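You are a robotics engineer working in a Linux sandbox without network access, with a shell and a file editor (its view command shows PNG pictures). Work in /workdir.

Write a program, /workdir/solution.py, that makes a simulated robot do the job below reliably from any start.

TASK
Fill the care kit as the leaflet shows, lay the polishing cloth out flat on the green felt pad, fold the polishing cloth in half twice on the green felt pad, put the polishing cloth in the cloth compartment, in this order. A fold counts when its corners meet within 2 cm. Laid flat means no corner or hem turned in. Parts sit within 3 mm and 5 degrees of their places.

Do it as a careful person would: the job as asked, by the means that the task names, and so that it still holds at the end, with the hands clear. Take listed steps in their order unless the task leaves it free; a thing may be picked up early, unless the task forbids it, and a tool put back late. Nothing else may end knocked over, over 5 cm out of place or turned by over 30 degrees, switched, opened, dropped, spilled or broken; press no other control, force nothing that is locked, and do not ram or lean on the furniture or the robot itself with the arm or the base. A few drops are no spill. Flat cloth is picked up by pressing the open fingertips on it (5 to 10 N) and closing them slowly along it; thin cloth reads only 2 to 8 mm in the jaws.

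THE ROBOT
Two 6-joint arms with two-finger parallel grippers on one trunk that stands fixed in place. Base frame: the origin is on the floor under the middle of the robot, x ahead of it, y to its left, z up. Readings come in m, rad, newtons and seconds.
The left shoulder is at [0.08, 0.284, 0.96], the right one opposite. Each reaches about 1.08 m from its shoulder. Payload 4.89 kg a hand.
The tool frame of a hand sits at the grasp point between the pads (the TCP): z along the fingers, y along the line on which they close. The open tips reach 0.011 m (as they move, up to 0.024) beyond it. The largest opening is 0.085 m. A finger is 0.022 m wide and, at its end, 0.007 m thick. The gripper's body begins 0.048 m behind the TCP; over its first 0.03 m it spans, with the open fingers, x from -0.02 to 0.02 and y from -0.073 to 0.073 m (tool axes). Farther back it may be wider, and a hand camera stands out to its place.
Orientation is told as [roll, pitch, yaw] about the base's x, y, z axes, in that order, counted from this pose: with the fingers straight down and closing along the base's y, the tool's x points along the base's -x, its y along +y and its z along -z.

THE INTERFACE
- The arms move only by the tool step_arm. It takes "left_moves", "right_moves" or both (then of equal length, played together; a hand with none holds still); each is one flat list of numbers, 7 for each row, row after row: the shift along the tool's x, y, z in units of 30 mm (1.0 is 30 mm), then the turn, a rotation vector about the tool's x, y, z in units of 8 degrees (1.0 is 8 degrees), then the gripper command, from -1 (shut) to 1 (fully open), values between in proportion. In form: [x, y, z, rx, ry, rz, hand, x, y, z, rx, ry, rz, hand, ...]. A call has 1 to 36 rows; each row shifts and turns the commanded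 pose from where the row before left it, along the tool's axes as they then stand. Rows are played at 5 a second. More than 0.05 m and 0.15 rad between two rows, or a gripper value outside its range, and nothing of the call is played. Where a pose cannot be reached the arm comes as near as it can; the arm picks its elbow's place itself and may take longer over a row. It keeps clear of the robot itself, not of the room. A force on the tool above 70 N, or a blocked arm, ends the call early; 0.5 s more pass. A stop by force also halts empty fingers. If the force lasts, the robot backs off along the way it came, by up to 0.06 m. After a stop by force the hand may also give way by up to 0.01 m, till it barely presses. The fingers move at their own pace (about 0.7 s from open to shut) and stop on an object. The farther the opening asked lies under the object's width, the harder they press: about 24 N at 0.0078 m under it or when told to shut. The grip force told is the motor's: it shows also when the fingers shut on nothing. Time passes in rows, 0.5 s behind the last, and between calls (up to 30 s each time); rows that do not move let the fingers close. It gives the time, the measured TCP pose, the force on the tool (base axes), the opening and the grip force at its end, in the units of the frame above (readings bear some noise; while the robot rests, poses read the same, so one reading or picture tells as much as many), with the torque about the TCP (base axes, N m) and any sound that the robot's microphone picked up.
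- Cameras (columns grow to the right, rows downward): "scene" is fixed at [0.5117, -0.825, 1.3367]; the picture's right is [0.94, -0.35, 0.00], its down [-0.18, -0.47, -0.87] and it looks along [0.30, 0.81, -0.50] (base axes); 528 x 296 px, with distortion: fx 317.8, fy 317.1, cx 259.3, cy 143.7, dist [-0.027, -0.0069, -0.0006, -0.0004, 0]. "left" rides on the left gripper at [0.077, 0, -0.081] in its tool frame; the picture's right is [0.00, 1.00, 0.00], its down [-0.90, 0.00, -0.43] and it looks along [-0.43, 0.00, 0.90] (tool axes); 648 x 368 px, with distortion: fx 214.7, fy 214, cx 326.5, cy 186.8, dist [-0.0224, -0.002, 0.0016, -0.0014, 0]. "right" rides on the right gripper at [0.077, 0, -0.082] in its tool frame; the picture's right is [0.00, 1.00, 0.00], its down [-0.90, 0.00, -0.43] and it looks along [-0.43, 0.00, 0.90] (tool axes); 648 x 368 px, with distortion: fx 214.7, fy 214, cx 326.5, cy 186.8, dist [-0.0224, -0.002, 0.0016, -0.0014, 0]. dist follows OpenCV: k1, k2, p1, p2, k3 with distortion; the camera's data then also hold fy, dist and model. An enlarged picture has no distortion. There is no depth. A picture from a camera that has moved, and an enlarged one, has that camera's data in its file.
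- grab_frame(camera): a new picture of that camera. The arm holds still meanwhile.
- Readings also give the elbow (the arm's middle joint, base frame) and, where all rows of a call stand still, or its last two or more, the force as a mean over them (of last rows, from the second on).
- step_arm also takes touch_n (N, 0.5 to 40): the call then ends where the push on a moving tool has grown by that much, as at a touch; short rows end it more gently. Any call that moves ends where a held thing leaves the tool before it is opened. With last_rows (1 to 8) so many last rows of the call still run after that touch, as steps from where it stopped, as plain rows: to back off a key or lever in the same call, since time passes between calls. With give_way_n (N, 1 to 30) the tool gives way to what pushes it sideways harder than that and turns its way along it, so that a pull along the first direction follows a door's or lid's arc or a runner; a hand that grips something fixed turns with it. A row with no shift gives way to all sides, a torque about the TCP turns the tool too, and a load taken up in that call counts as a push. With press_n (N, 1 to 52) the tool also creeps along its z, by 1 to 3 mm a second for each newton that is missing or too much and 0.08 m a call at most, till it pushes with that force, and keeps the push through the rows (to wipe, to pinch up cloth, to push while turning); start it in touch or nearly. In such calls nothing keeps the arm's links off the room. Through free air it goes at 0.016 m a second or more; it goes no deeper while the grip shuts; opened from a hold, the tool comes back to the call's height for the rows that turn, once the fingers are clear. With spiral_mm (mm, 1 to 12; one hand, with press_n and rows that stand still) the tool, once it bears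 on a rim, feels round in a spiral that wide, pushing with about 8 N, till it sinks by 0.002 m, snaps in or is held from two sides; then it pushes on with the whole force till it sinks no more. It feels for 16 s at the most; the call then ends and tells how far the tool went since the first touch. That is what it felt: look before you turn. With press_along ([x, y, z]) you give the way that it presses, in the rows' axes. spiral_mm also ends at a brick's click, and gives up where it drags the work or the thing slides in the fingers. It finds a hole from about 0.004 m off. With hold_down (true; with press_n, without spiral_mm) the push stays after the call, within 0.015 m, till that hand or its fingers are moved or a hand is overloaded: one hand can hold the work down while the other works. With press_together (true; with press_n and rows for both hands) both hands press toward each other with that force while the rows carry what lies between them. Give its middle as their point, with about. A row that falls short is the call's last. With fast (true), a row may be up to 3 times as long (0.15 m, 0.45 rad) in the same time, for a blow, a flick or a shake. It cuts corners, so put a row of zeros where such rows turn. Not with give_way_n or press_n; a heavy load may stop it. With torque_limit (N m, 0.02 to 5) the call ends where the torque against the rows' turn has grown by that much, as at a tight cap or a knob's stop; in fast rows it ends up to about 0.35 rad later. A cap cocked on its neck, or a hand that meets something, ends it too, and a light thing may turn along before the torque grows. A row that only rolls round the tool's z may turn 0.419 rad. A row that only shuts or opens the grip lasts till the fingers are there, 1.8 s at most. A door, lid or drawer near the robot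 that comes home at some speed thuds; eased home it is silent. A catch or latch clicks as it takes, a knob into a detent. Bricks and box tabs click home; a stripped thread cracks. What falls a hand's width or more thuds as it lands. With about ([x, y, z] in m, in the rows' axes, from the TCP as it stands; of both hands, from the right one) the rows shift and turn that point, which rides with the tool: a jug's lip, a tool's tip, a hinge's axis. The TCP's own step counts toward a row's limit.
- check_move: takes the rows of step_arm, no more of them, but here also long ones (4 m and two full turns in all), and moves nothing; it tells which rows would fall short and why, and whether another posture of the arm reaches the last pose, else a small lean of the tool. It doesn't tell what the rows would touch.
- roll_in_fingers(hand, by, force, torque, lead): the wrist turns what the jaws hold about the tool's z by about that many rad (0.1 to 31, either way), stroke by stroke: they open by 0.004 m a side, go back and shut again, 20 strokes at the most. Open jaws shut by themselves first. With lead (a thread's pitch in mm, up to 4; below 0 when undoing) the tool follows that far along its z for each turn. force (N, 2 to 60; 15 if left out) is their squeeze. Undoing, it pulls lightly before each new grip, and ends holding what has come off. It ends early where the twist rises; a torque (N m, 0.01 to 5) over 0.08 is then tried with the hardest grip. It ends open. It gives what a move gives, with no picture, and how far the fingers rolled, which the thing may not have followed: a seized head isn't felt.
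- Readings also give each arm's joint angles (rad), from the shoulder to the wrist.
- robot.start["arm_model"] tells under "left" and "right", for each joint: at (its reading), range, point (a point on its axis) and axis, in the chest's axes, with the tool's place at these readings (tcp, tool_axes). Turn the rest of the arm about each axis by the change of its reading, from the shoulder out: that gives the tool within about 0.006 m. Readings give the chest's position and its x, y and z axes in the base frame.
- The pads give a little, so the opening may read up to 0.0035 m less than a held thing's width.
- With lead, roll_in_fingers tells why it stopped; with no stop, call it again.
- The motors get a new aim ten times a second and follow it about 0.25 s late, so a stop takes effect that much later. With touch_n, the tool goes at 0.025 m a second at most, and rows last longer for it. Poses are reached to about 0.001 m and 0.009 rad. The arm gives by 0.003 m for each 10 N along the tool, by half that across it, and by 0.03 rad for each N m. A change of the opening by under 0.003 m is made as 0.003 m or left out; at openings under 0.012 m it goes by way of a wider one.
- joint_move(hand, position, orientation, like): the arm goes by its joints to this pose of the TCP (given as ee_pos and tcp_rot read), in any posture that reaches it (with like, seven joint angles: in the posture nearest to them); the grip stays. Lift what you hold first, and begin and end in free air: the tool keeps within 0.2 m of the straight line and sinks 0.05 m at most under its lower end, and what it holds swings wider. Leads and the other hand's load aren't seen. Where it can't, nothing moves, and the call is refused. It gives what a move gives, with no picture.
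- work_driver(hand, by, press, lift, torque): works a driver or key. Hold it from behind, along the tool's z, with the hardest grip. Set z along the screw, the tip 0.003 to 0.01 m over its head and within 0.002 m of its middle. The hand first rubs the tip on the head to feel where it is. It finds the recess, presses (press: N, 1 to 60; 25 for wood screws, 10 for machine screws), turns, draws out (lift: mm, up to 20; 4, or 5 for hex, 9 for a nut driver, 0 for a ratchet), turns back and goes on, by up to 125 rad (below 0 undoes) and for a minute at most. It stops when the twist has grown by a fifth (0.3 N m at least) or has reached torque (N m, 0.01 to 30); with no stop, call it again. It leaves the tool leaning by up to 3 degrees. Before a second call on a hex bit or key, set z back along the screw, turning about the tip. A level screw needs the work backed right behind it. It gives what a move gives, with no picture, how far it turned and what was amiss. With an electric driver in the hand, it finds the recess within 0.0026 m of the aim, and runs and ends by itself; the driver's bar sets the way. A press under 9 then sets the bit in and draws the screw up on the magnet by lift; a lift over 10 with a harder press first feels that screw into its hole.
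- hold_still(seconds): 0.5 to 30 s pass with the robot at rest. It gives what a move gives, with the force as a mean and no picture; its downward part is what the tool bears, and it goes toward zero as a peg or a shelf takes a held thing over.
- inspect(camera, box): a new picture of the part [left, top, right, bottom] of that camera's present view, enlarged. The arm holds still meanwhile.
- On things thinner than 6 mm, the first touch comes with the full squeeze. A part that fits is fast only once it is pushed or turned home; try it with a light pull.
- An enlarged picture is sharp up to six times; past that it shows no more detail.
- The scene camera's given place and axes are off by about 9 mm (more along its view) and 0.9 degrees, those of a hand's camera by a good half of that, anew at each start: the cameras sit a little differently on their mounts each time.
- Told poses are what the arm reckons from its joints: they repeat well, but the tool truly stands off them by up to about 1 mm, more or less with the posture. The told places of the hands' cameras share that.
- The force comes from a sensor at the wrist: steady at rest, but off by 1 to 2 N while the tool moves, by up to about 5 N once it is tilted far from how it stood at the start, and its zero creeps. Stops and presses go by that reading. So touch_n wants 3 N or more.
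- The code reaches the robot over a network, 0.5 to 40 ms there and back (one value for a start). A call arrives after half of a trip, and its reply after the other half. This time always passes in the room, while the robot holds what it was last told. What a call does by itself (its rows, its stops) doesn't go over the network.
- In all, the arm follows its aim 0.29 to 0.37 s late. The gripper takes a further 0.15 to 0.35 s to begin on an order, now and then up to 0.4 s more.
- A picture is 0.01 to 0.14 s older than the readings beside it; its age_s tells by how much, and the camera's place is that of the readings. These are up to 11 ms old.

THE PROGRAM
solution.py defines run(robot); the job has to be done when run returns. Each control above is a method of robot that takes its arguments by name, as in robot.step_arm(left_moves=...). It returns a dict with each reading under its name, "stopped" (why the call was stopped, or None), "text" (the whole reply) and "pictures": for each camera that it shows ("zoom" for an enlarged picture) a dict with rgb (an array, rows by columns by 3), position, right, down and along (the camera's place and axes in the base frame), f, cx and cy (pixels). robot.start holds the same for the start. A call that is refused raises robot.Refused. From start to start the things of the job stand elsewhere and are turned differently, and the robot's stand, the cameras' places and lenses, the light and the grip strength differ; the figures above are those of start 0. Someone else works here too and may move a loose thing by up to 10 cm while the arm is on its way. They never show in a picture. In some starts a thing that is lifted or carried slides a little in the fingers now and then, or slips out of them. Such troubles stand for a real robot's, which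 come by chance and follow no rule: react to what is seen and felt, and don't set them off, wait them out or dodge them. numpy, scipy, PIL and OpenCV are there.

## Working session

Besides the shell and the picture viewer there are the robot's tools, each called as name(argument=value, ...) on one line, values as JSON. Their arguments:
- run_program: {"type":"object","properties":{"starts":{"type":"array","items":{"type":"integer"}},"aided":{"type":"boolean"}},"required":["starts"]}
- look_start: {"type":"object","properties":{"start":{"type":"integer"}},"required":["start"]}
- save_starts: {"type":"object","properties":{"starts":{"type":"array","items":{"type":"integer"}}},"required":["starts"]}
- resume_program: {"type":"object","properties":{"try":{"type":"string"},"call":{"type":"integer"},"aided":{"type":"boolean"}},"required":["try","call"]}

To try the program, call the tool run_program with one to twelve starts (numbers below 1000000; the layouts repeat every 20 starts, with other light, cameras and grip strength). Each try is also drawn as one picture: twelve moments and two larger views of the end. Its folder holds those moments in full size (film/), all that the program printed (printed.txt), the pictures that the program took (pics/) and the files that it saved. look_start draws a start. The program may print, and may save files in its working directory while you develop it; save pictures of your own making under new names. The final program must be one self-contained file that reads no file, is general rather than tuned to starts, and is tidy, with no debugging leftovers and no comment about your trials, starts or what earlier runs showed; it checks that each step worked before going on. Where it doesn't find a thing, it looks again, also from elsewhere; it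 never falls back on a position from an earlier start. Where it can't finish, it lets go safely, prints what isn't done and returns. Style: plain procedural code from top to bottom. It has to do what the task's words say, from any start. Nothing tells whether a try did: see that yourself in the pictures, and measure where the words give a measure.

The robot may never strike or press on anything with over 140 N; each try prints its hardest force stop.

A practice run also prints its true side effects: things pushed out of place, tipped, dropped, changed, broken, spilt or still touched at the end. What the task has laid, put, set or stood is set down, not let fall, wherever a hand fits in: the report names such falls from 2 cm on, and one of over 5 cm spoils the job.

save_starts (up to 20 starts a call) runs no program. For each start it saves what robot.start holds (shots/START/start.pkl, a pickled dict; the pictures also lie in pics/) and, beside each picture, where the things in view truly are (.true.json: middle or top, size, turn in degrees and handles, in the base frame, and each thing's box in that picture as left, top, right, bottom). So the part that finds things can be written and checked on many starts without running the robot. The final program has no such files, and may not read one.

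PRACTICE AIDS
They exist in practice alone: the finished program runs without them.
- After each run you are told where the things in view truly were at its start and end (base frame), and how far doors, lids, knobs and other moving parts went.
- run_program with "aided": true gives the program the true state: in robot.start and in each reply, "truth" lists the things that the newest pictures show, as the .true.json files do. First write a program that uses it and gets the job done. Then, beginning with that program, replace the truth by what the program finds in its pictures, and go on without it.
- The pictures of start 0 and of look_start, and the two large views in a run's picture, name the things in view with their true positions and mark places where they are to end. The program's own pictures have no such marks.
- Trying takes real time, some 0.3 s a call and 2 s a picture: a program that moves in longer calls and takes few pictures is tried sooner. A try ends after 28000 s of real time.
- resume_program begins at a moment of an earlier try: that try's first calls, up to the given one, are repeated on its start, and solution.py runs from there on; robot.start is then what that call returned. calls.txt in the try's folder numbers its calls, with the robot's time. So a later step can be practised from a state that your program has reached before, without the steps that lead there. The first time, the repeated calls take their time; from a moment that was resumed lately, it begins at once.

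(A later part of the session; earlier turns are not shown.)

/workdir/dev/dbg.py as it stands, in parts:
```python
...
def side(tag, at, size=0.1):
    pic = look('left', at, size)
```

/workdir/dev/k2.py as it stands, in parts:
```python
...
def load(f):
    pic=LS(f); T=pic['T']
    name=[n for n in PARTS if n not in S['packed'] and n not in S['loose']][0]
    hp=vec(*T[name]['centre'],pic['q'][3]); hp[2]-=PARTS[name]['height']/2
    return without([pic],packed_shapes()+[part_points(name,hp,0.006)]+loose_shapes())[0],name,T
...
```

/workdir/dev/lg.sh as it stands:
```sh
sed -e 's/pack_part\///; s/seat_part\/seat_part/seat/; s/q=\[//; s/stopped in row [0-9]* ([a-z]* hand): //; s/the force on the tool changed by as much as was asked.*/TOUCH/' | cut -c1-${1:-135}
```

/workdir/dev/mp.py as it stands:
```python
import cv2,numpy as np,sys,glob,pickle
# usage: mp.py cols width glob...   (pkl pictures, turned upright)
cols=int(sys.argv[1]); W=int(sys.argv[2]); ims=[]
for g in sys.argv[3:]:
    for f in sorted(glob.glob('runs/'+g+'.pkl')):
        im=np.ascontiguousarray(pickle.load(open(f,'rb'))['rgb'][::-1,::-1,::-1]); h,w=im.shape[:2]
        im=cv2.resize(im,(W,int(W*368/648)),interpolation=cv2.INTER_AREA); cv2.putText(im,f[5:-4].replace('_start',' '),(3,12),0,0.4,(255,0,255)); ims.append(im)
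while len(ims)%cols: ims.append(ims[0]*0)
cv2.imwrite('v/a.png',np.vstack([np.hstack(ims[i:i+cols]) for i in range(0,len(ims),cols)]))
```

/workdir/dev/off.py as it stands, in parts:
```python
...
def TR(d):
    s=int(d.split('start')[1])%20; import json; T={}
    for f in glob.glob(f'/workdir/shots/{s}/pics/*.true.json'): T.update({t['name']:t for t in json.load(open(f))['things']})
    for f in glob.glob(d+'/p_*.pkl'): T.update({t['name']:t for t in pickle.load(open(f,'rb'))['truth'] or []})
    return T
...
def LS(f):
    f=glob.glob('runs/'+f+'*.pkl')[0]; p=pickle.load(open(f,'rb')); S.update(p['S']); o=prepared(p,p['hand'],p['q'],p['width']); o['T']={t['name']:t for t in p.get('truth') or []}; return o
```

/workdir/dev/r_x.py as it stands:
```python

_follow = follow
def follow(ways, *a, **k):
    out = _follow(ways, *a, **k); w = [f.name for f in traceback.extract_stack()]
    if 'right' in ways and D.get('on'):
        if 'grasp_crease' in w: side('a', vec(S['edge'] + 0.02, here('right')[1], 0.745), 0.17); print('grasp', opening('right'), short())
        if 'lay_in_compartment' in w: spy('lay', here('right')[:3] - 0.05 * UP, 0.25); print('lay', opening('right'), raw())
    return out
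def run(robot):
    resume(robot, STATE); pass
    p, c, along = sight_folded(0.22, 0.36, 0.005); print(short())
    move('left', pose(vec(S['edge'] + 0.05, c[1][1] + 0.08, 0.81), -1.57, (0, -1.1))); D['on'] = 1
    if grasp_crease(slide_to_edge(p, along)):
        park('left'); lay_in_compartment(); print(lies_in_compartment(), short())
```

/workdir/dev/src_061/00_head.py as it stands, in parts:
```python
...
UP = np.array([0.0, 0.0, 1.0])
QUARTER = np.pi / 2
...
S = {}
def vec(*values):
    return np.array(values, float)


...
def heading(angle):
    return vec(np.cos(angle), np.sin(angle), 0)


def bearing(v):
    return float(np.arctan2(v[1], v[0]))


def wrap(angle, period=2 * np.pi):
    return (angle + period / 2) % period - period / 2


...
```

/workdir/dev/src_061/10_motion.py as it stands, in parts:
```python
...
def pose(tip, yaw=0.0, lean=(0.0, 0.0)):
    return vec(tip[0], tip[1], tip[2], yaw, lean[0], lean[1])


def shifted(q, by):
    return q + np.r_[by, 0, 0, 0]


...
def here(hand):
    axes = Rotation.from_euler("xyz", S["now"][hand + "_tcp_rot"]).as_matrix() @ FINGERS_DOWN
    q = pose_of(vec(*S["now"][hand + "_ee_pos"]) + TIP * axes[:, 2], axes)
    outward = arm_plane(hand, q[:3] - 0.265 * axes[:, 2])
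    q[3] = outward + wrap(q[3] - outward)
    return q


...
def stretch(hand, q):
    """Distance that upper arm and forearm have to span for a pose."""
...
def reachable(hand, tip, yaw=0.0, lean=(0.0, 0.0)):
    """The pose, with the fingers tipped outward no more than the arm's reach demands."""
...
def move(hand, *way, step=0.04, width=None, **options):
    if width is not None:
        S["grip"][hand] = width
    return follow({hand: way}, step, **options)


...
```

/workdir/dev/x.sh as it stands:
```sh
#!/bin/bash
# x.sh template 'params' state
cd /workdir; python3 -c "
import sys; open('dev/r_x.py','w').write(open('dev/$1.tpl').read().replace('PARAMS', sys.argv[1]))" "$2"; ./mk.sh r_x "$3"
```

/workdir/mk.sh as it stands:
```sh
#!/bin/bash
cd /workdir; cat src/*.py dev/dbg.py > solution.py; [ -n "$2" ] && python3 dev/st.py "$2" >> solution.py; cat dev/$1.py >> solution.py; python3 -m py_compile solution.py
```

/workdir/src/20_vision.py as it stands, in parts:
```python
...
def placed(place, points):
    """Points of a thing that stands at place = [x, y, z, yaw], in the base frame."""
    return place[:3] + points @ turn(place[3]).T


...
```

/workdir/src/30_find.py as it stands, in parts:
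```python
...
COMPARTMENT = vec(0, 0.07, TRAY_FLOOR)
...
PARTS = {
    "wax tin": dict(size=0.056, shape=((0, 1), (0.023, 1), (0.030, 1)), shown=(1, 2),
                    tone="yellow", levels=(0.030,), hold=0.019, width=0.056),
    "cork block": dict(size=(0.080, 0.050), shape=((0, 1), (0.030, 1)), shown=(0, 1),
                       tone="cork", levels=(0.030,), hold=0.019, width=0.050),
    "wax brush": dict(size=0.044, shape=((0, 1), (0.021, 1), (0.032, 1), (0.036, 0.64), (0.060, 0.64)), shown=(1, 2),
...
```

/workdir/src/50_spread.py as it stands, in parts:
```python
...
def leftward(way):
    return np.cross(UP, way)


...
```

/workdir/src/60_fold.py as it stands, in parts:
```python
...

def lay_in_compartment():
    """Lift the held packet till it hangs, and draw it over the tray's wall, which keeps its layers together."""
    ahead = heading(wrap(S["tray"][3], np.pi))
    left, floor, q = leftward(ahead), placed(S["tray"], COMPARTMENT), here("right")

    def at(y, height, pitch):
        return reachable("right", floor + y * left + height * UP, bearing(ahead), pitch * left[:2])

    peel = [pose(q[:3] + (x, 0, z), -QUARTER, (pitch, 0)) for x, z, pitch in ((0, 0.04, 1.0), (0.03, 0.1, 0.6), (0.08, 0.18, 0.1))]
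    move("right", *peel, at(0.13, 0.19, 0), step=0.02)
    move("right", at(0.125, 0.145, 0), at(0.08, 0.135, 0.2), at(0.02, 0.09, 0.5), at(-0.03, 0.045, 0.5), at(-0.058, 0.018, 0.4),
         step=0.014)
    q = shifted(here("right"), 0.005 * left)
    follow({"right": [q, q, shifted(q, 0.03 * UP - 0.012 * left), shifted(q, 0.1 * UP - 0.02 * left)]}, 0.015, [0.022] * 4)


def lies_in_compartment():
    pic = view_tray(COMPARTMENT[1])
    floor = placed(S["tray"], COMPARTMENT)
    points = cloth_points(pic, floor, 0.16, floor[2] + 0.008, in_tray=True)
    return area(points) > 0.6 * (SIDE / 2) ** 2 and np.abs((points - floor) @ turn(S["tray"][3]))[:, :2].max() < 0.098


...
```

View /workdir/v/a.png

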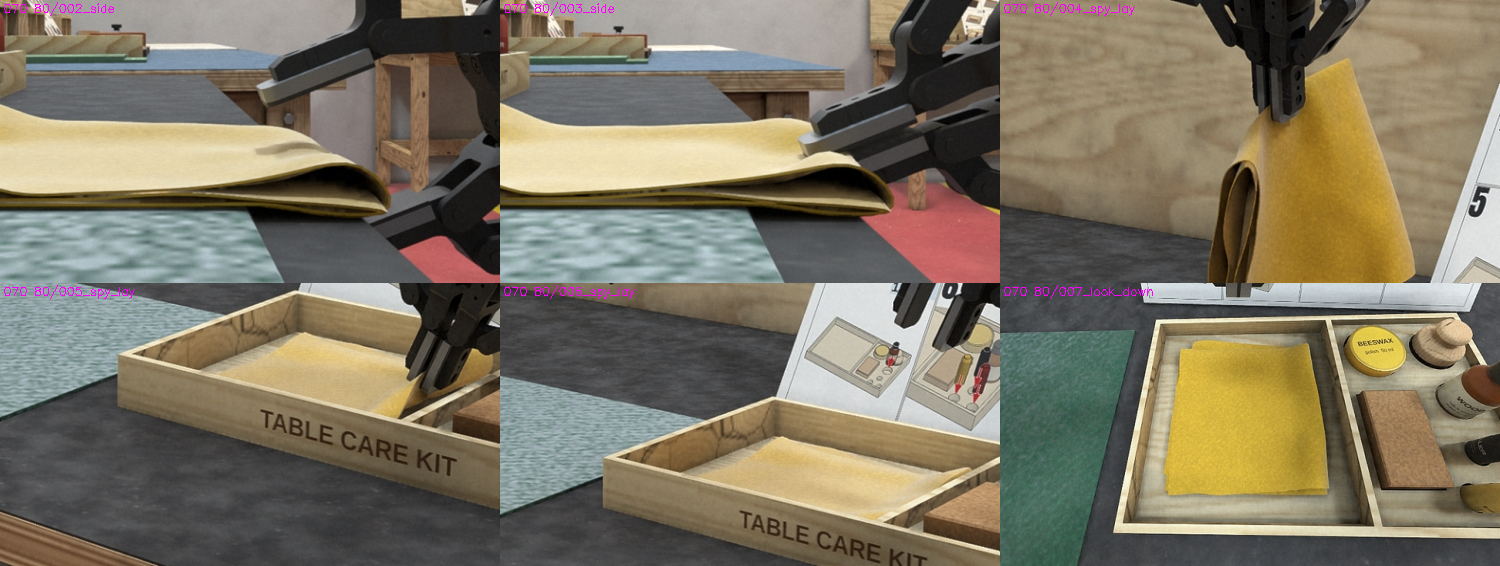

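```bash
cd /workdir; cat runs/070_start80/printed.txt | head -40; cat runs/070_start80/log.txt | dev/lg.sh 170 | tail -32
```

```text
[[-1, 6, 0], [4, -1, -2], [8, 0, 1], 'max', 12]
grasp 0.048 [[0, 5, 0], [10, -5, 0], [-3, 1, 2], 'max', 11]
grasp 0.0033 [[0, 6, 0], [9, -6, 0], [-2, 1, 2], 'max', 11]
lay 0.0027 [[888, 49, 780], [885, 53, 783], [878, 58, 790], [892, 43, 786]]
lay 0.0027 [[853, -22, 747], [840, -26, 747], [837, -30, 749], [859, -27, 747]]
lay 0.0219 [[853, -22, 747], [840, -26, 747], [837, -30, 749], [859, -27, 747]]
True [[-6, 5, 0], [3, 4, -2], [-18, -4, 1], 'max', 22]
resume (316.3, 0.84, 0.22) 316.4
#1 t=317.5 sight_folded/park r 0.6431, -0.2845, 0.9903, 0.004, 0.0, 0.0] F=[0.4, -0.2, 0.4] w=0.03  
#2 t=318.4 sight_folded/look_down l 0.822, 0.1409, 0.961, 0.005, 0.002, 0.005] F=[0.1, 0.2, -0.1] w=0.0  
#3 PIC 001_look_down left
   cloth ([[0.906, 0.197, 0.744], [0.907, 0.191, 0.744], [0.913, 0.194, 0.746], [0.917, 0.193, 0.744]], 0.759, 0.26) [5, 6, 7, 8, 10, 12]
   corners [[0.912, 0.193], [0.77, 0.194], [0.775, 0.043], [0.922, 0.051]] blunt 0.018 area 0.253
#4 t=323.2  l 0.6938, 0.2741, 0.8095, -1.5722, 0.0002, -1.098] F=[4.3, -2.8, 0.8] w=0.0  
#5 t=326.7 slide_to_edge r 0.7854, 0.1178, 0.7666, 0.017, 0.0031, -0.0049] F=[0.1, -0.3, 0.6] w=0.0399  
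#6 t=328.3 slide_to_edge r 0.7833, 0.1182, 0.7491, 0.026, -0.002, -0.0001] F=[-1.3, -0.6, 2.2] w=0.0405  
#7 t=329.6 slide_to_edge r 0.7822, 0.1182, 0.7482, 0.026, -0.002, -0.0001] F=[-0.8, -0.1, 1.7] w=0.0405 TOUCH
#8 t=335.7 slide_to_edge r 0.6391, 0.119, 0.7435, -0.0, 0.0, 0.004] F=[1.6, 0.5, 3.3] w=0.0405  
#9 t=337.4 slide_to_edge r 0.6383, 0.1185, 0.8023, -0.0, -0.002, 0.004] F=[0.0, -0.3, -0.8] w=0.0399  
#10 t=342.9 grasp_crease r 0.6484, 0.1181, 0.7403, -1.5696, 1.201, -0.0012] F=[-1.9, 0.0, 1.4] w=0.048  
#11 PIC 002_side left
#12 t=345.2 grasp_crease r 0.6393, 0.1193, 0.7437, -1.5744, 1.201, 0.0021] F=[-1.2, 0.2, 3.2] w=0.0033  
#13 PIC 003_side left
#14 t=350.0 park l 0.6428, 0.5755, 0.9905, 0.002, 0.002, -0.002] F=[0.1, -0.2, 0.2] w=0.0  
#15 t=355.9 lay_in_compartment r 0.9114, 0.0335, 0.9366, -0.0035, 0.3008, 0.1561] F=[0.0, 0.4, 1.2] w=0.0027  
#16 SPY lay ([[0.888, 0.047, 0.78], [0.892, 0.041, 0.786], [0.877, 0.056, 0.79], [0.884, 0.051, 0.783]], 0.967, 0.08)
#18 t=361.0 lay_in_compartment r 0.9134, -0.1559, 0.764, 0.009, -0.0036, 0.398] F=[0.1, -1.1, 1.8] w=0.0027  
#19 SPY lay ([[0.853, -0.022, 0.747], [0.859, -0.027, 0.747], [0.837, -0.03, 0.749], [0.84, -0.026, 0.747]], 0.775, 0.27)
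#21 t=363.8 lay_in_compartment r 0.9131, -0.1701, 0.8636, 0.007, -0.0028, 0.398] F=[0.6, -0.4, 1.9] w=0.0219  
#22 SPY lay ([[0.853, -0.022, 0.747], [0.859, -0.027, 0.747], [0.837, -0.03, 0.749], [0.84, -0.026, 0.747]], 0.761, 0.28)
#24 t=365.2 view_tray/look_down r 0.9231, -0.0973, 0.9301, -0.0067, 0.1495, 0.0566] F=[0.2, -0.5, -0.1] w=0.0  
#25 PIC 007_look_down right
   tray True [0.912, -0.1664, 0.7402, 0.0013] [('care kit tray', [0.912, -0.168, 0.757], -90.0)]
   cloth ([[0.853, -0.022, 0.747], [0.859, -0.027, 0.747], [0.837, -0.03, 0.749], [0.84, -0.026, 0.747]], 0.761, 0.28) [5, 8, 14, 18, 19, 22]
```

```bash
cd /workdir; python3 - <<'E'
import json,glob
for s in sorted(glob.glob('shots/*'), key=lambda p:int(p.split('/')[-1]))[:20]:
    fs=glob.glob(s+'/**/*scene*.true.json', recursive=True)
    T=json.load(open(fs[0])); T=T if isinstance(T,list) else T.get('things',T)
    d={t['name']:t for t in T}
    tr=d['care kit tray']; 
    lf=[t for n,t in d.items() if 'leaf' in n]
    print(s, tr['centre'], [(t['name'],{k:v for k,v in t.items() if k in('centre','size','yaw','top')}) for t in lf])
print(list(d))
E
cat dev/off.py | head -40; grep -n "COMPARTMENT\|TRAY_" src/30_find.py | head
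```

```text
shots/0 [0.912, -0.17, 0.757] []
import sys,glob,pickle,os
for f in sorted(glob.glob('/workdir/src/*.py')): exec(compile(open(f).read(),f,'exec'))
np.set_printoptions(precision=4,suppress=True,linewidth=200)
S["grey"]={}; S["mount"]={h:np.zeros(6) for h in HANDS}
def L(d,n):
    p=pickle.load(open(f'{d}/{n}.pkl','rb')); return prepared(p,p['hand'],p['q'],p['width'])
def TR(d):
    s=int(d.split('start')[1])%20; import json; T={}
    for f in glob.glob(f'/workdir/shots/{s}/pics/*.true.json'): T.update({t['name']:t for t in json.load(open(f))['things']})
    for f in glob.glob(d+'/p_*.pkl'): T.update({t['name']:t for t in pickle.load(open(f,'rb'))['truth'] or []})
    return T
def show(ims,cols,W=None,out='v/a.png'):
    ims=[np.clip(i,0,255).astype(np.uint8) for i in ims]; ims=[i if i.ndim==3 else np.dstack([i]*3) for i in ims]
    W=W or 1400//cols; H=int(W*ims[0].shape[0]/ims[0].shape[1]); ims=[cv2.resize(i,(W,H),interpolation=cv2.INTER_AREA) for i in ims]
    while len(ims)%cols: ims.append(ims[0]*0)
    cv2.imwrite(out,np.vstack([np.hstack(ims[i:i+cols]) for i in range(0,len(ims),cols)])[...,::-1])
def tv(pic,c,half,z,cell=0.001,image=None):
    return np.ascontiguousarray(sample(pic,pic['rgb'] if image is None else image,grid(c,half,z,cell))[::-1,::-1])
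DS=sorted(glob.glob('runs/03[23]_start*'))
def LS(f):
    f=glob.glob('runs/'+f+'*.pkl')[0]; p=pickle.load(open(f,'rb')); S.update(p['S']); o=prepared(p,p['hand'],p['q'],p['width']); o['T']={t['name']:t for t in p.get('truth') or []}; return o
4:TRAY_SIZE = (0.202, 0.342, 0.034)
5:TRAY_FLOOR = 0.006
6:TRAY_PLATE = 0.022
7:TRAY_WALL = 0.006
8:COMPARTMENT = vec(0, 0.07, TRAY_FLOOR)
9:TRAY_BAYS = (((0, 0.07), (0.19, 0.19)), ((0, -0.098), (0.19, 0.134)))
61:    points, normals = block_outline(pic, place, TRAY_SIZE)
63:    side_face = TRAY_SIZE[2] * (toward * normals).sum(1) / toward[:, 2]
66:    edges += [(-wood, *rectangle_edges(centre, size, TRAY_SIZE[2]), 0.15) for centre, size in TRAY_BAYS]
69:            edges.append((-wood, *outline(np.add(PARTS[name]["size"], PLAY), TRAY_PLATE, centre), 0.09))Traceback (most recent call last):
  File "<stdin>", line 6, in <module>
KeyError: 'care kit tray'
```

```bash
cd /workdir; python3 - <<'E'
exec(open('dev/off.py').read())
for s in range(20):
    T=TR(f'x_start{s}')
    if s==0: print(list(T))
    tr=T.get('care kit tray')
    print(s, tr and tr['centre'], [(n,{k:v for k,v in t.items() if k in('centre','size','yaw','top')}) for n,t in T.items() if n not in PARTS and n not in ('care kit tray','green felt pad','polishing cloth')])
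p=LS('070_start80/007'); print(S['base'])
for tx in (0.912,0.862):
  for ty in (-0.098,-0.25):
    print('tray',tx,ty)
    for dx,h in ((0.06,0.17),(0.03,0.17),(0.06,0.14),(0.03,0.12),(0,0.09),(-0.03,0.05),(-0.058,0.018)):
        q=reachable('right',vec(tx+dx,ty,0.746+h),-QUARTER); print('  ',dx,h,q[4:].round(2))
E
```

```text
['cork block', 'wax tin', 'wax brush', 'oil bottle', 'yellow wax stick', 'red wax stick', 'black wax stick', 'polishing cloth', 'green felt pad', 'cloth compartment', 'care kit tray']
0 [0.912, -0.17, 0.757] [('cloth compartment', {'top': [0.912, -0.1, 0.746], 'size': [0.19, 0.19], 'yaw': -90.0})]
1 None [('cloth compartment', {'top': [0.912, -0.1, 0.746], 'size': [0.19, 0.19], 'yaw': -90.0})]
2 None [('cloth compartment', {'top': [0.912, -0.15, 0.746], 'size': [0.19, 0.19], 'yaw': -90.0})]
3 [0.862, -0.22, 0.757] [('cloth compartment', {'top': [0.862, -0.15, 0.746], 'size': [0.19, 0.19], 'yaw': -90.0})]
4 [0.862, -0.27, 0.757] [('cloth compartment', {'top': [0.862, -0.2, 0.746], 'size': [0.19, 0.19], 'yaw': -90.0})]
5 [0.862, -0.27, 0.757] [('cloth compartment', {'top': [0.862, -0.2, 0.746], 'size': [0.19, 0.19], 'yaw': -90.0})]
6 [0.862, -0.22, 0.757] [('cloth compartment', {'top': [0.862, -0.15, 0.746], 'size': [0.19, 0.19], 'yaw': -90.0})]
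7 [0.862, -0.22, 0.757] [('cloth compartment', {'top': [0.862, -0.15, 0.746], 'size': [0.19, 0.19], 'yaw': -90.0})]
8 None [('cloth compartment', {'top': [0.912, -0.15, 0.746], 'size': [0.19, 0.19], 'yaw': -90.0})]
9 [0.862, -0.32, 0.757] [('cloth compartment', {'top': [0.862, -0.25, 0.746], 'size': [0.19, 0.19], 'yaw': -90.0})]
10 [0.862, -0.27, 0.757] [('cloth compartment', {'top': [0.862, -0.2, 0.746], 'size': [0.19, 0.19], 'yaw': -90.0})]
11 [0.862, -0.17, 0.757] [('cloth compartment', {'top': [0.862, -0.1, 0.746], 'size': [0.19, 0.19], 'yaw': -90.0})]
12 [0.862, -0.27, 0.757] [('cloth compartment', {'top': [0.862, -0.2, 0.746], 'size': [0.19, 0.19], 'yaw': -90.0})]
13 [0.862, -0.27, 0.757] [('cloth compartment', {'top': [0.862, -0.2, 0.746], 'size': [0.19, 0.19], 'yaw': -90.0})]
14 [0.862, -0.27, 0.757] [('cloth compartment', {'top': [0.862, -0.2, 0.746], 'size': [0.19, 0.19], 'yaw': -90.0})]
15 [0.862, -0.27, 0.757] [('cloth compartment', {'top': [0.862, -0.2, 0.746], 'size': [0.19, 0.19], 'yaw': -90.0})]
16 [0.862, -0.27, 0.757] [('cloth compartment', {'top': [0.862, -0.2, 0.746], 'size': [0.19, 0.19], 'yaw': -90.0})]
17 [0.862, -0.27, 0.757] [('cloth compartment', {'top': [0.862, -0.2, 0.746], 'size': [0.19, 0.19], 'yaw': -90.0})]
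18 [0.862, -0.27, 0.757] [('cloth compartment', {'top': [0.862, -0.2, 0.746], 'size': [0.19, 0.19], 'yaw': -90.0})]
19 [0.912, -0.22, 0.757] [('cloth compartment', {'top': [0.912, -0.15, 0.746], 'size': [0.19, 0.19], 'yaw': -90.0})]
{'left': array([0.0599, 0.42  , 0.96  ]), 'right': array([ 0.0599, -0.42  ,  0.96  ])}
tray 0.912 -0.098
   0.06 0.17 [0.3  0.11]
   0.03 0.17 [0.21 0.08]
   0.06 0.14 [0.28 0.1 ]
   0.03 0.12 [0.17 0.06]
   0 0.09 [0.06 0.02]
   -0.03 0.05 [0. 0.]
   -0.058 0.018 [0. 0.]
tray 0.912 -0.25
   0.06 0.17 [0.18 0.03]
   0.03 0.17 [0.08 0.02]
   0.06 0.14 [0.16 0.03]
   0.03 0.12 [0.04 0.01]
   0 0.09 [0. 0.]
   -0.03 0.05 [0. 0.]
   -0.058 0.018 [0. 0.]
tray 0.862 -0.098
   0.06 0.17 [0.15 0.06]
   0.03 0.17 [0.06 0.02]
   0.06 0.14 [0.11 0.04]
   0.03 0.12 [0.02 0.01]
   0 0.09 [0. 0.]
   -0.03 0.05 [0. 0.]
   -0.058 0.018 [0. 0.]
tray 0.862 -0.25
   0.06 0.17 [0. 0.]
   0.03 0.17 [0. 0.]
   0.06 0.14 [0. 0.]
   0.03 0.12 [0. 0.]
   0 0.09 [0. 0.]
   -0.03 0.05 [0. 0.]
   -0.058 0.018 [0. 0.]
```

View /workdir/start0/pics/000_scene.png

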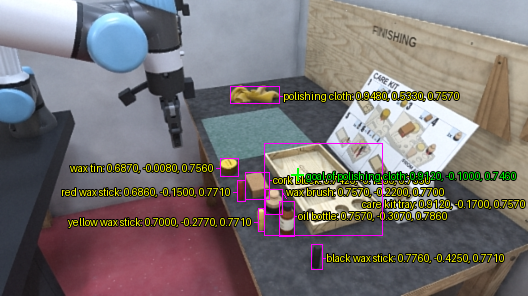

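```bash
cd /workdir; python3 - <<'E'
s=open('src/60_fold.py').read()
a=s.index('def lay_in_compartment'); b=s.index('def lies_in_compartment')
s=s[:a]+'''def lay_in_compartment():
    """Lift the held packet till it hangs, and lay it down from the compartment's far side to its near one."""
    ahead = heading(wrap(S["tray"][3], np.pi))
    floor, q = placed(S["tray"], COMPARTMENT), here("right")

    def at(x, height, pitch):
        return reachable("right", floor + x * ahead + height * UP, bearing(ahead) - QUARTER, pitch * ahead[:2])

    peel = [pose(q[:3] + (x, 0, z), -QUARTER, (pitch, 0)) for x, z, pitch in ((0, 0.04, 1.0), (0.03, 0.1, 0.7), (0.08, 0.18, 0.5))]
    move("right", *peel, at(0.05, 0.19, 0.5), step=0.02)
    move("right", at(0.055, 0.14, 0.5), at(0.03, 0.125, 0.6), step=0.012)
    move("right", at(-0.015, 0.085, 0.6), at(-0.045, 0.04, 0.6), at(-0.056, 0.016, 0.5), step=0.012)
    q = shifted(here("right"), 0.003 * ahead)
    follow({"right": [q, q, shifted(q, 0.03 * UP - 0.012 * ahead), shifted(q, 0.1 * UP - 0.02 * ahead)]}, 0.015, [0.022] * 4)


'''+s[b:]
open('src/60_fold.py','w').write(s)
E
dev/x.sh x2 'pass' 062_start80/packet.state; echo ok
```

```text
ok
```

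resume_program(try="062_start80", call=180, aided=true)

```text
start 80: the program ran to its end; ended at 370 s after 28 calls; force stops 0; side effects: none; picture: runs/071_start80/film.png
truly, at the start (base frame, m): cork block middle [0.742, -0.123, 0.755], turned 178.0 degrees; wax tin middle [0.687, -0.008, 0.756], turned -85.0 degrees; wax brush middle [0.757, -0.22, 0.77], turned -63.0 degrees; oil bottle middle [0.757, -0.307, 0.786], turned -105.0 degrees; yellow wax stick middle [0.7, -0.277, 0.771], turned -88.0 degrees; red wax stick middle [0.686, -0.15, 0.771], turned 168.0 degrees; black wax stick middle [0.776, -0.425, 0.771], turned 149.0 degrees; polishing cloth middle [0.948, 0.533, 0.757], its own corners [[0.846, 0.575, 0.741], [0.845, 0.498, 0.75], [1.034, 0.529, 0.741], [0.968, 0.628, 0.742]], 30% lying open; green felt pad top [0.845, 0.215, 0.743], turned -90.0 degrees; cloth compartment top [0.912, -0.1, 0.746], turned -90.0 degrees
truly, at the end (base frame, m): cork block middle [0.882, -0.237, 0.761], turned 90.0 degrees; wax tin middle [0.969, -0.239, 0.762], turned -84.0 degrees; wax brush middle [0.971, -0.302, 0.776], turned -63.0 degrees; oil bottle middle [0.915, -0.302, 0.792], turned -104.0 degrees; yellow wax stick middle [0.835, -0.28, 0.777], turned -88.0 degrees; red wax stick middle [0.835, -0.318, 0.777], turned 168.0 degrees; black wax stick middle [0.869, -0.299, 0.777], turned 149.0 degrees; polishing cloth middle [0.912, -0.099, 0.754], its own corners [[0.969, -0.039, 0.746], [0.961, -0.049, 0.747], [0.989, -0.036, 0.761], [0.992, -0.04, 0.759]], 25% lying open; green felt pad top [0.845, 0.215, 0.743], turned -90.0 degrees; cloth compartment top [0.912, -0.098, 0.746], turned -90.0 degrees; care kit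 tray middle [0.912, -0.168, 0.757], turned -90.0 degrees; leaflet middle [1.145, -0.18, 0.873], turned -94.0 degrees
[[-1, 6, 0], [4, -1, -2], [8, 0, 1], 'max', 12]
grasp 0.048 [[0, 5, 0], [9, -5, 0], [-2, 1, 2], 'max', 10]
grasp 0.0045 [[0, 6, 0], [10, -5, 0], [-3, 0, 2], 'max', 11]
lay 0.0039 [[956, -47, 789], [961, -44, 792], [958, -39, 801], [951, -52, 793]]
lay 0.0039 [[968, -40, 747], [991, -32, 747], [989, -29, 748], [961, -50, 747]]
lay 0.0039 [[969, -39, 746], [992, -41, 758], [990, -36, 760], [961, -49, 747]]
lay 0.0219 [[969, -39, 746], [992, -40, 759], [989, -36, 761], [961, -49, 747]]
True [[8, 10, -1], [3, -4, -2], [26, 6, 14], 'max', 34]
```

```bash
cd /workdir; python3 dev/mp.py 3 500 '071_start80/00[3-9]*'; cat runs/071_start80/log.txt | dev/lg.sh 150 | tail -14
```

```text
#13 PIC 003_side left
#14 t=351.0 park l 0.6429, 0.5755, 0.9913, 0.003, -0.002, -0.0] F=[0.1, 0.5, 0.5] w=0.0  
#15 t=357.5 lay_in_compartment r 0.9609, -0.097, 0.9375, -1.5705, 0.504, -0.0019] F=[-0.8, 0.8, 0.8] w=0.0039  
#16 SPY lay ([[0.958, -0.046, 0.789], [0.953, -0.051, 0.793], [0.96, -0.039, 0.801], [0.964, -0.043, 0.793]], 0.949, 0.07)
#18 t=359.9 lay_in_compartment r 0.9418, -0.0962, 0.8712, -1.5722, 0.598, 0.0034] F=[-0.6, 0.3, 0.2] w=0.0039  
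#19 SPY lay ([[0.967, -0.04, 0.747], [0.961, -0.05, 0.747], [0.989, -0.029, 0.748], [0.991, -0.032, 0.747]], 0.882, 0.11)
#21 t=363.6 lay_in_compartment r 0.8557, -0.0974, 0.7619, -1.5705, 0.501, -0.0019] F=[0.4, 0.7, 1.2] w=0.0039  
#22 SPY lay ([[0.969, -0.039, 0.746], [0.961, -0.049, 0.747], [0.99, -0.036, 0.76], [0.992, -0.041, 0.758]], 0.776, 0.23)
#24 t=366.4 lay_in_compartment r 0.8387, -0.0969, 0.8614, -1.5697, 0.499, -0.0047] F=[-0.2, 0.0, 0.5] w=0.0219  
#25 SPY lay ([[0.969, -0.039, 0.746], [0.961, -0.049, 0.747], [0.989, -0.036, 0.761], [0.992, -0.04, 0.759]], 0.776, 0.25)
#27 t=369.9 view_tray/look_down r 0.9221, -0.0971, 0.9302, 0.0063, 0.1537, 0.0565] F=[-0.4, 0.0, 0.2] w=0.0  
#28 PIC 008_look_down right
   tray True [0.9121, -0.1667, 0.7402, 0.0004] [('care kit tray', [0.912, -0.168, 0.757], -90.0)]
   cloth ([[0.969, -0.039, 0.746], [0.961, -0.049, 0.747], [0.989, -0.036, 0.761], [0.992, -0.04, 0.759]], 0.776, 0.25) [5, 13, 25, 26, 34, 34]
```

View /workdir/v/a.png

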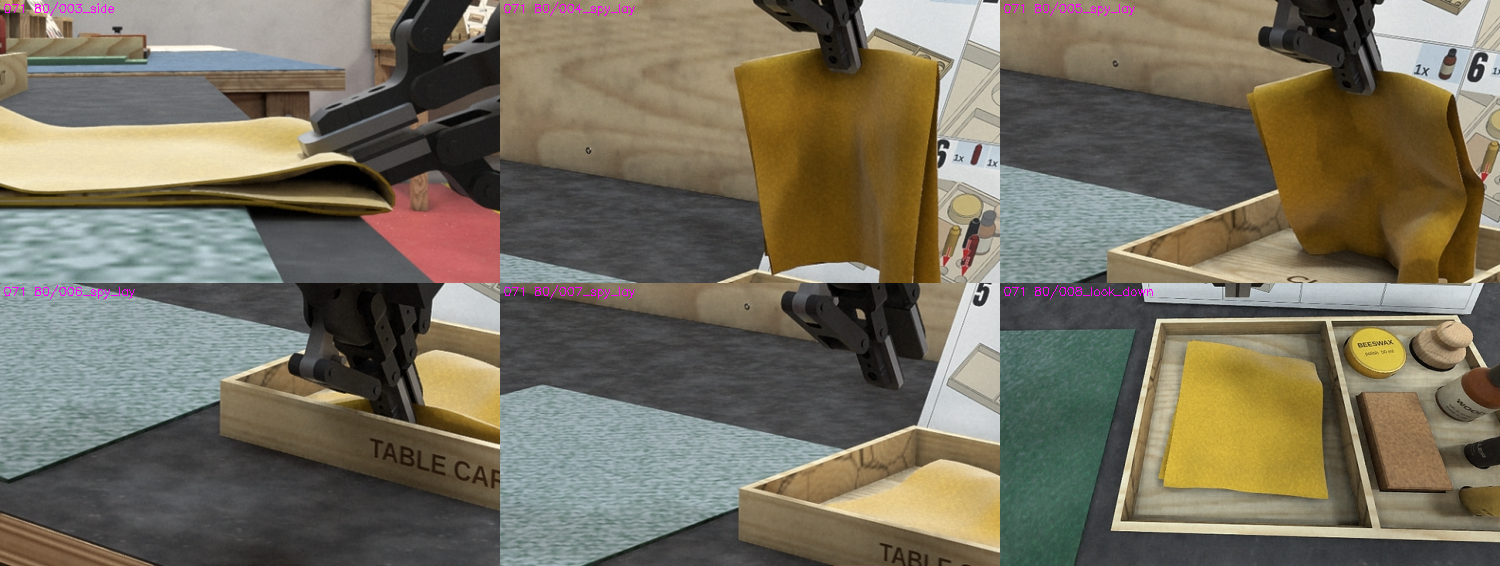

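```bash
cd /workdir; python3 - <<'E'
exec(open('dev/off.py').read())
p=LS('070_start80/007')
for tx,ty in ((0.912,-0.098),(0.902,-0.098),(0.862,-0.098)):
    print('tray',tx,ty)
    for dy,h in ((0.13,0.19),(0.125,0.155),(0.08,0.135),(0.02,0.09),(-0.03,0.045)):
        print('  ',dy,h,[round(stretch('right',pose(vec(tx,ty+dy,0.746+h),0,(0,pt))),3) for pt in (0,0.3,0.5,0.7,0.9,1.1)])
print('far wall')
for dx,h in ((0.115,0.19),(0.115,0.16),(0.07,0.135),(0.02,0.09)):
    print('  ',dx,h,[round(stretch('right',pose(vec(0.912+dx,-0.098,0.746+h),-QUARTER,(pt,0))),3) for pt in (0,0.3,0.5,0.7,0.9,1.1)])
E
```

```text
tray 0.912 -0.098
   0.13 0.19 [np.float64(0.889), np.float64(0.85), np.float64(0.827), np.float64(0.805), np.float64(0.788), np.float64(0.774)]
   0.125 0.155 [np.float64(0.877), np.float64(0.84), np.float64(0.817), np.float64(0.797), np.float64(0.781), np.float64(0.77)]
   0.08 0.135 [np.float64(0.853), np.float64(0.819), np.float64(0.799), np.float64(0.782), np.float64(0.768), np.float64(0.759)]
   0.02 0.09 [np.float64(0.821), np.float64(0.792), np.float64(0.776), np.float64(0.763), np.float64(0.753), np.float64(0.748)]
   -0.03 0.045 [np.float64(0.797), np.float64(0.773), np.float64(0.76), np.float64(0.751), np.float64(0.746), np.float64(0.746)]
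tray 0.902 -0.098
   0.13 0.19 [np.float64(0.88), np.float64(0.841), np.float64(0.817), np.float64(0.796), np.float64(0.778), np.float64(0.765)]
   0.125 0.155 [np.float64(0.869), np.float64(0.831), np.float64(0.808), np.float64(0.788), np.float64(0.772), np.float64(0.76)]
   0.08 0.135 [np.float64(0.844), np.float64(0.81), np.float64(0.789), np.float64(0.772), np.float64(0.758), np.float64(0.749)]
   0.02 0.09 [np.float64(0.811), np.float64(0.782), np.float64(0.766), np.float64(0.753), np.float64(0.743), np.float64(0.738)]
   -0.03 0.045 [np.float64(0.787), np.float64(0.763), np.float64(0.75), np.float64(0.741), np.float64(0.736), np.float64(0.736)]
tray 0.862 -0.098
   0.13 0.19 [np.float64(0.846), np.float64(0.806), np.float64(0.781), np.float64(0.758), np.float64(0.74), np.float64(0.726)]
   0.125 0.155 [np.float64(0.834), np.float64(0.795), np.float64(0.771), np.float64(0.75), np.float64(0.733), np.float64(0.721)]
   0.08 0.135 [np.float64(0.809), np.float64(0.773), np.float64(0.752), np.float64(0.733), np.float64(0.719), np.float64(0.709)]
   0.02 0.09 [np.float64(0.775), np.float64(0.744), np.float64(0.727), np.float64(0.713), np.float64(0.703), np.float64(0.698)]
   -0.03 0.045 [np.float64(0.749), np.float64(0.724), np.float64(0.711), np.float64(0.701), np.float64(0.696), np.float64(0.695)]
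far wall
   0.115 0.19 [np.float64(0.942), np.float64(0.864), np.float64(0.817), np.float64(0.78), np.float64(0.753), np.float64(0.741)]
   0.115 0.16 [np.float64(0.935), np.float64(0.857), np.float64(0.812), np.float64(0.776), np.float64(0.751), np.float64(0.741)]
   0.07 0.135 [np.float64(0.887), np.float64(0.811), np.float64(0.766), np.float64(0.732), np.float64(0.709), np.float64(0.701)]
   0.02 0.09 [np.float64(0.832), np.float64(0.757), np.float64(0.715), np.float64(0.683), np.float64(0.664), np.float64(0.66)]
```

```bash
cd /workdir; python3 - <<'E'
s=open('src/60_fold.py').read()
a=s.index('def lay_in_compartment'); b=s.index('def lies_in_compartment')
s=s[:a]+'''def lay_in_compartment():
    """Lift the held packet till it hangs, and draw it over the tray's wall, which keeps its layers together."""
    ahead = heading(wrap(S["tray"][3], np.pi))
    left, floor, q = leftward(ahead), placed(S["tray"], COMPARTMENT), here("right")

    def at(y, height, pitch):
        return reachable("right", floor + y * left + height * UP, bearing(ahead), pitch * left[:2])

    peel = [pose(q[:3] + (x, 0, z), -QUARTER, (pitch, 0)) for x, z, pitch in ((0, 0.04, 1.0), (0.03, 0.1, 0.7), (0.08, 0.18, 0.5))]
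    move("right", *peel, at(0.125, 0.19, 0.8), step=0.02)
    move("right", at(0.125, 0.15, 0.8), at(0.08, 0.14, 0.7), step=0.014)
    move("right", at(0.02, 0.09, 0.6), at(-0.03, 0.045, 0.5), at(-0.058, 0.018, 0.4), step=0.014)
    q = shifted(here("right"), 0.005 * left)
    follow({"right": [q, q, shifted(q, 0.03 * UP - 0.012 * left), shifted(q, 0.1 * UP - 0.02 * left)]}, 0.015, [0.022] * 4)


'''+s[b:]
open('src/60_fold.py','w').write(s)
E
dev/x.sh x2 'pass' 062_start80/packet.state; echo ok
```

```text
ok
```

resume_program(try="062_start80", call=180, aided=true)

```text
start 80: the program ran to its end; ended at 368 s after 28 calls; force stops 0; side effects: none; picture: runs/072_start80/film.png
truly, at the start (base frame, m): cork block middle [0.742, -0.123, 0.755], turned 178.0 degrees; wax tin middle [0.687, -0.008, 0.756], turned -85.0 degrees; wax brush middle [0.757, -0.22, 0.77], turned -63.0 degrees; oil bottle middle [0.757, -0.307, 0.786], turned -105.0 degrees; yellow wax stick middle [0.7, -0.277, 0.771], turned -88.0 degrees; red wax stick middle [0.686, -0.15, 0.771], turned 168.0 degrees; black wax stick middle [0.776, -0.425, 0.771], turned 149.0 degrees; polishing cloth middle [0.948, 0.533, 0.757], its own corners [[0.846, 0.575, 0.741], [0.845, 0.498, 0.75], [1.034, 0.529, 0.741], [0.968, 0.628, 0.742]], 30% lying open; green felt pad top [0.845, 0.215, 0.743], turned -90.0 degrees; cloth compartment top [0.912, -0.1, 0.746], turned -90.0 degrees
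truly, at the end (base frame, m): cork block middle [0.882, -0.237, 0.761], turned 90.0 degrees; wax tin middle [0.969, -0.239, 0.762], turned -84.0 degrees; wax brush middle [0.971, -0.302, 0.776], turned -63.0 degrees; oil bottle middle [0.915, -0.302, 0.792], turned -104.0 degrees; yellow wax stick middle [0.835, -0.28, 0.777], turned -88.0 degrees; red wax stick middle [0.835, -0.318, 0.777], turned 168.0 degrees; black wax stick middle [0.869, -0.299, 0.777], turned 149.0 degrees; polishing cloth middle [0.912, -0.093, 0.749], its own corners [[0.846, -0.018, 0.747], [0.875, -0.023, 0.747], [0.844, -0.023, 0.748], [0.848, -0.018, 0.748]], 26% lying open; green felt pad top [0.845, 0.215, 0.743], turned -90.0 degrees; cloth compartment top [0.912, -0.098, 0.746], turned -90.0 degrees; care kit tray middle [0.912, -0.168, 0.757], turned -90.0 degrees; leaflet middle [1.145, -0.18, 0.873], turned -94.0 degrees
[[-1, 6, 0], [4, -1, -2], [8, 0, 1], 'max', 12]
grasp 0.048 [[0, 5, 0], [10, -5, 0], [-2, 1, 2], 'max', 11]
grasp 0.0045 [[0, 5, 0], [10, -5, 0], [-3, 1, 2], 'max', 11]
lay 0.0039 [[864, 31, 789], [860, 36, 794], [858, 30, 801], [872, 25, 792]]
lay 0.0039 [[854, 25, 746], [850, 29, 752], [845, 19, 757], [858, 22, 751]]
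lay 0.0036 [[846, -18, 747], [848, -18, 748], [844, -22, 748], [875, -23, 747]]
lay 0.0216 [[846, -18, 747], [848, -18, 748], [844, -23, 748], [875, -23, 747]]
True [[-29, 5, 0], [4, 5, 0], [-14, 0, 1], 'max', 31]
```

```bash
cd /workdir; python3 dev/mp.py 3 500 '072_start80/00[3-9]*'
```

```text
(no output)
```

View /workdir/v/a.png

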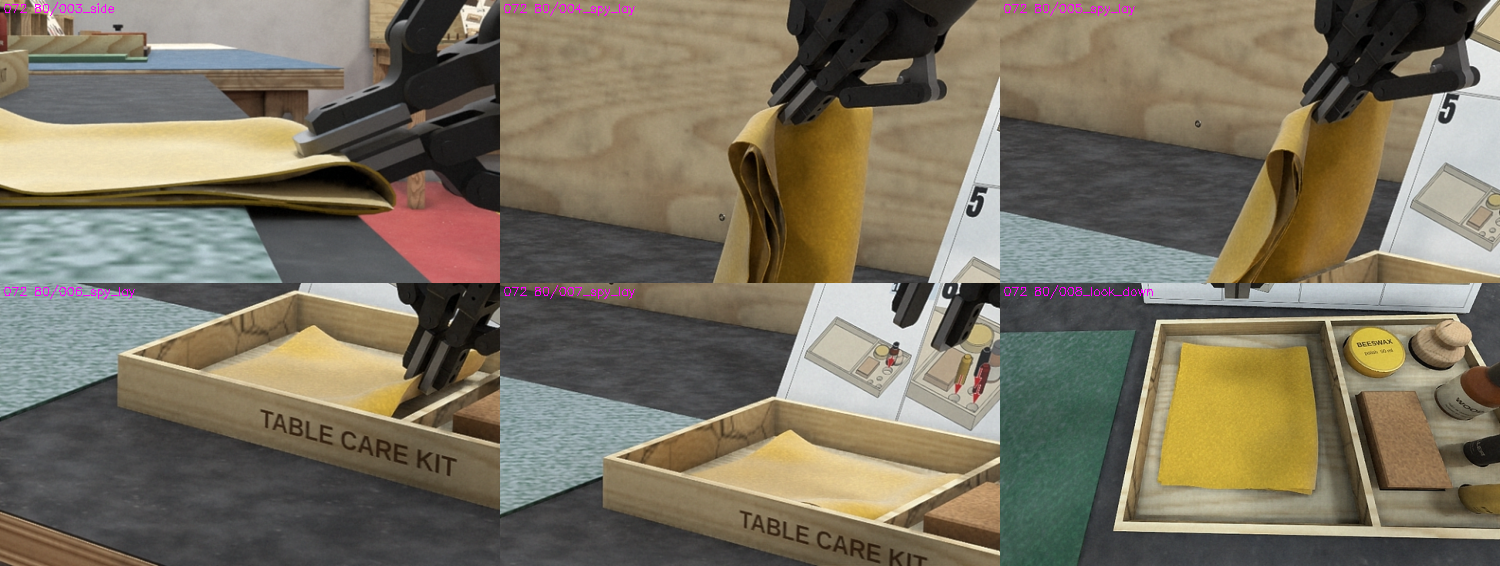

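```bash
cd /workdir; python3 - <<'E'
s=open('src/60_fold.py').read()
a=s.index('def lay_in_compartment'); b=s.index('def lies_in_compartment')
s=s[:a]+'''def lay_in_compartment():
    """Lift the held packet till it hangs, and draw it over the tray's near wall, which keeps its layers together.

    The fingers point the way of the draw, so that the packet meets the wall with its bulging side.
    """
    ahead = heading(wrap(S["tray"][3], np.pi))
    floor, q = placed(S["tray"], COMPARTMENT), here("right")

    def at(x, height, pitch):
        return reachable("right", floor + x * ahead + height * UP, bearing(ahead) - QUARTER, pitch * ahead[:2])

    peel = [pose(q[:3] + (x, 0, z), -QUARTER, (pitch, 0)) for x, z, pitch in ((0, 0.04, 1.0), (0.03, 0.1, 0.7), (0.08, 0.18, 0.5))]
    move("right", *peel, at(-0.135, 0.18, 0.5), step=0.02)
    move("right", at(-0.135, 0.155, 0.5), at(-0.08, 0.14, 0.4), step=0.014)
    move("right", at(-0.02, 0.09, 0.3), at(0.03, 0.045, 0.2), at(0.058, 0.018, 0.2), step=0.014)
    q = here("right")
    follow({"right": [q, q, shifted(q, 0.01 * UP + 0.008 * ahead), shifted(q, 0.1 * UP + 0.008 * ahead)]}, 0.015, [0.022] * 4)


'''+s[b:]
open('src/60_fold.py','w').write(s)
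E
dev/x.sh x2 'pass' 062_start80/packet.state; echo ok
```

```text
ok
```

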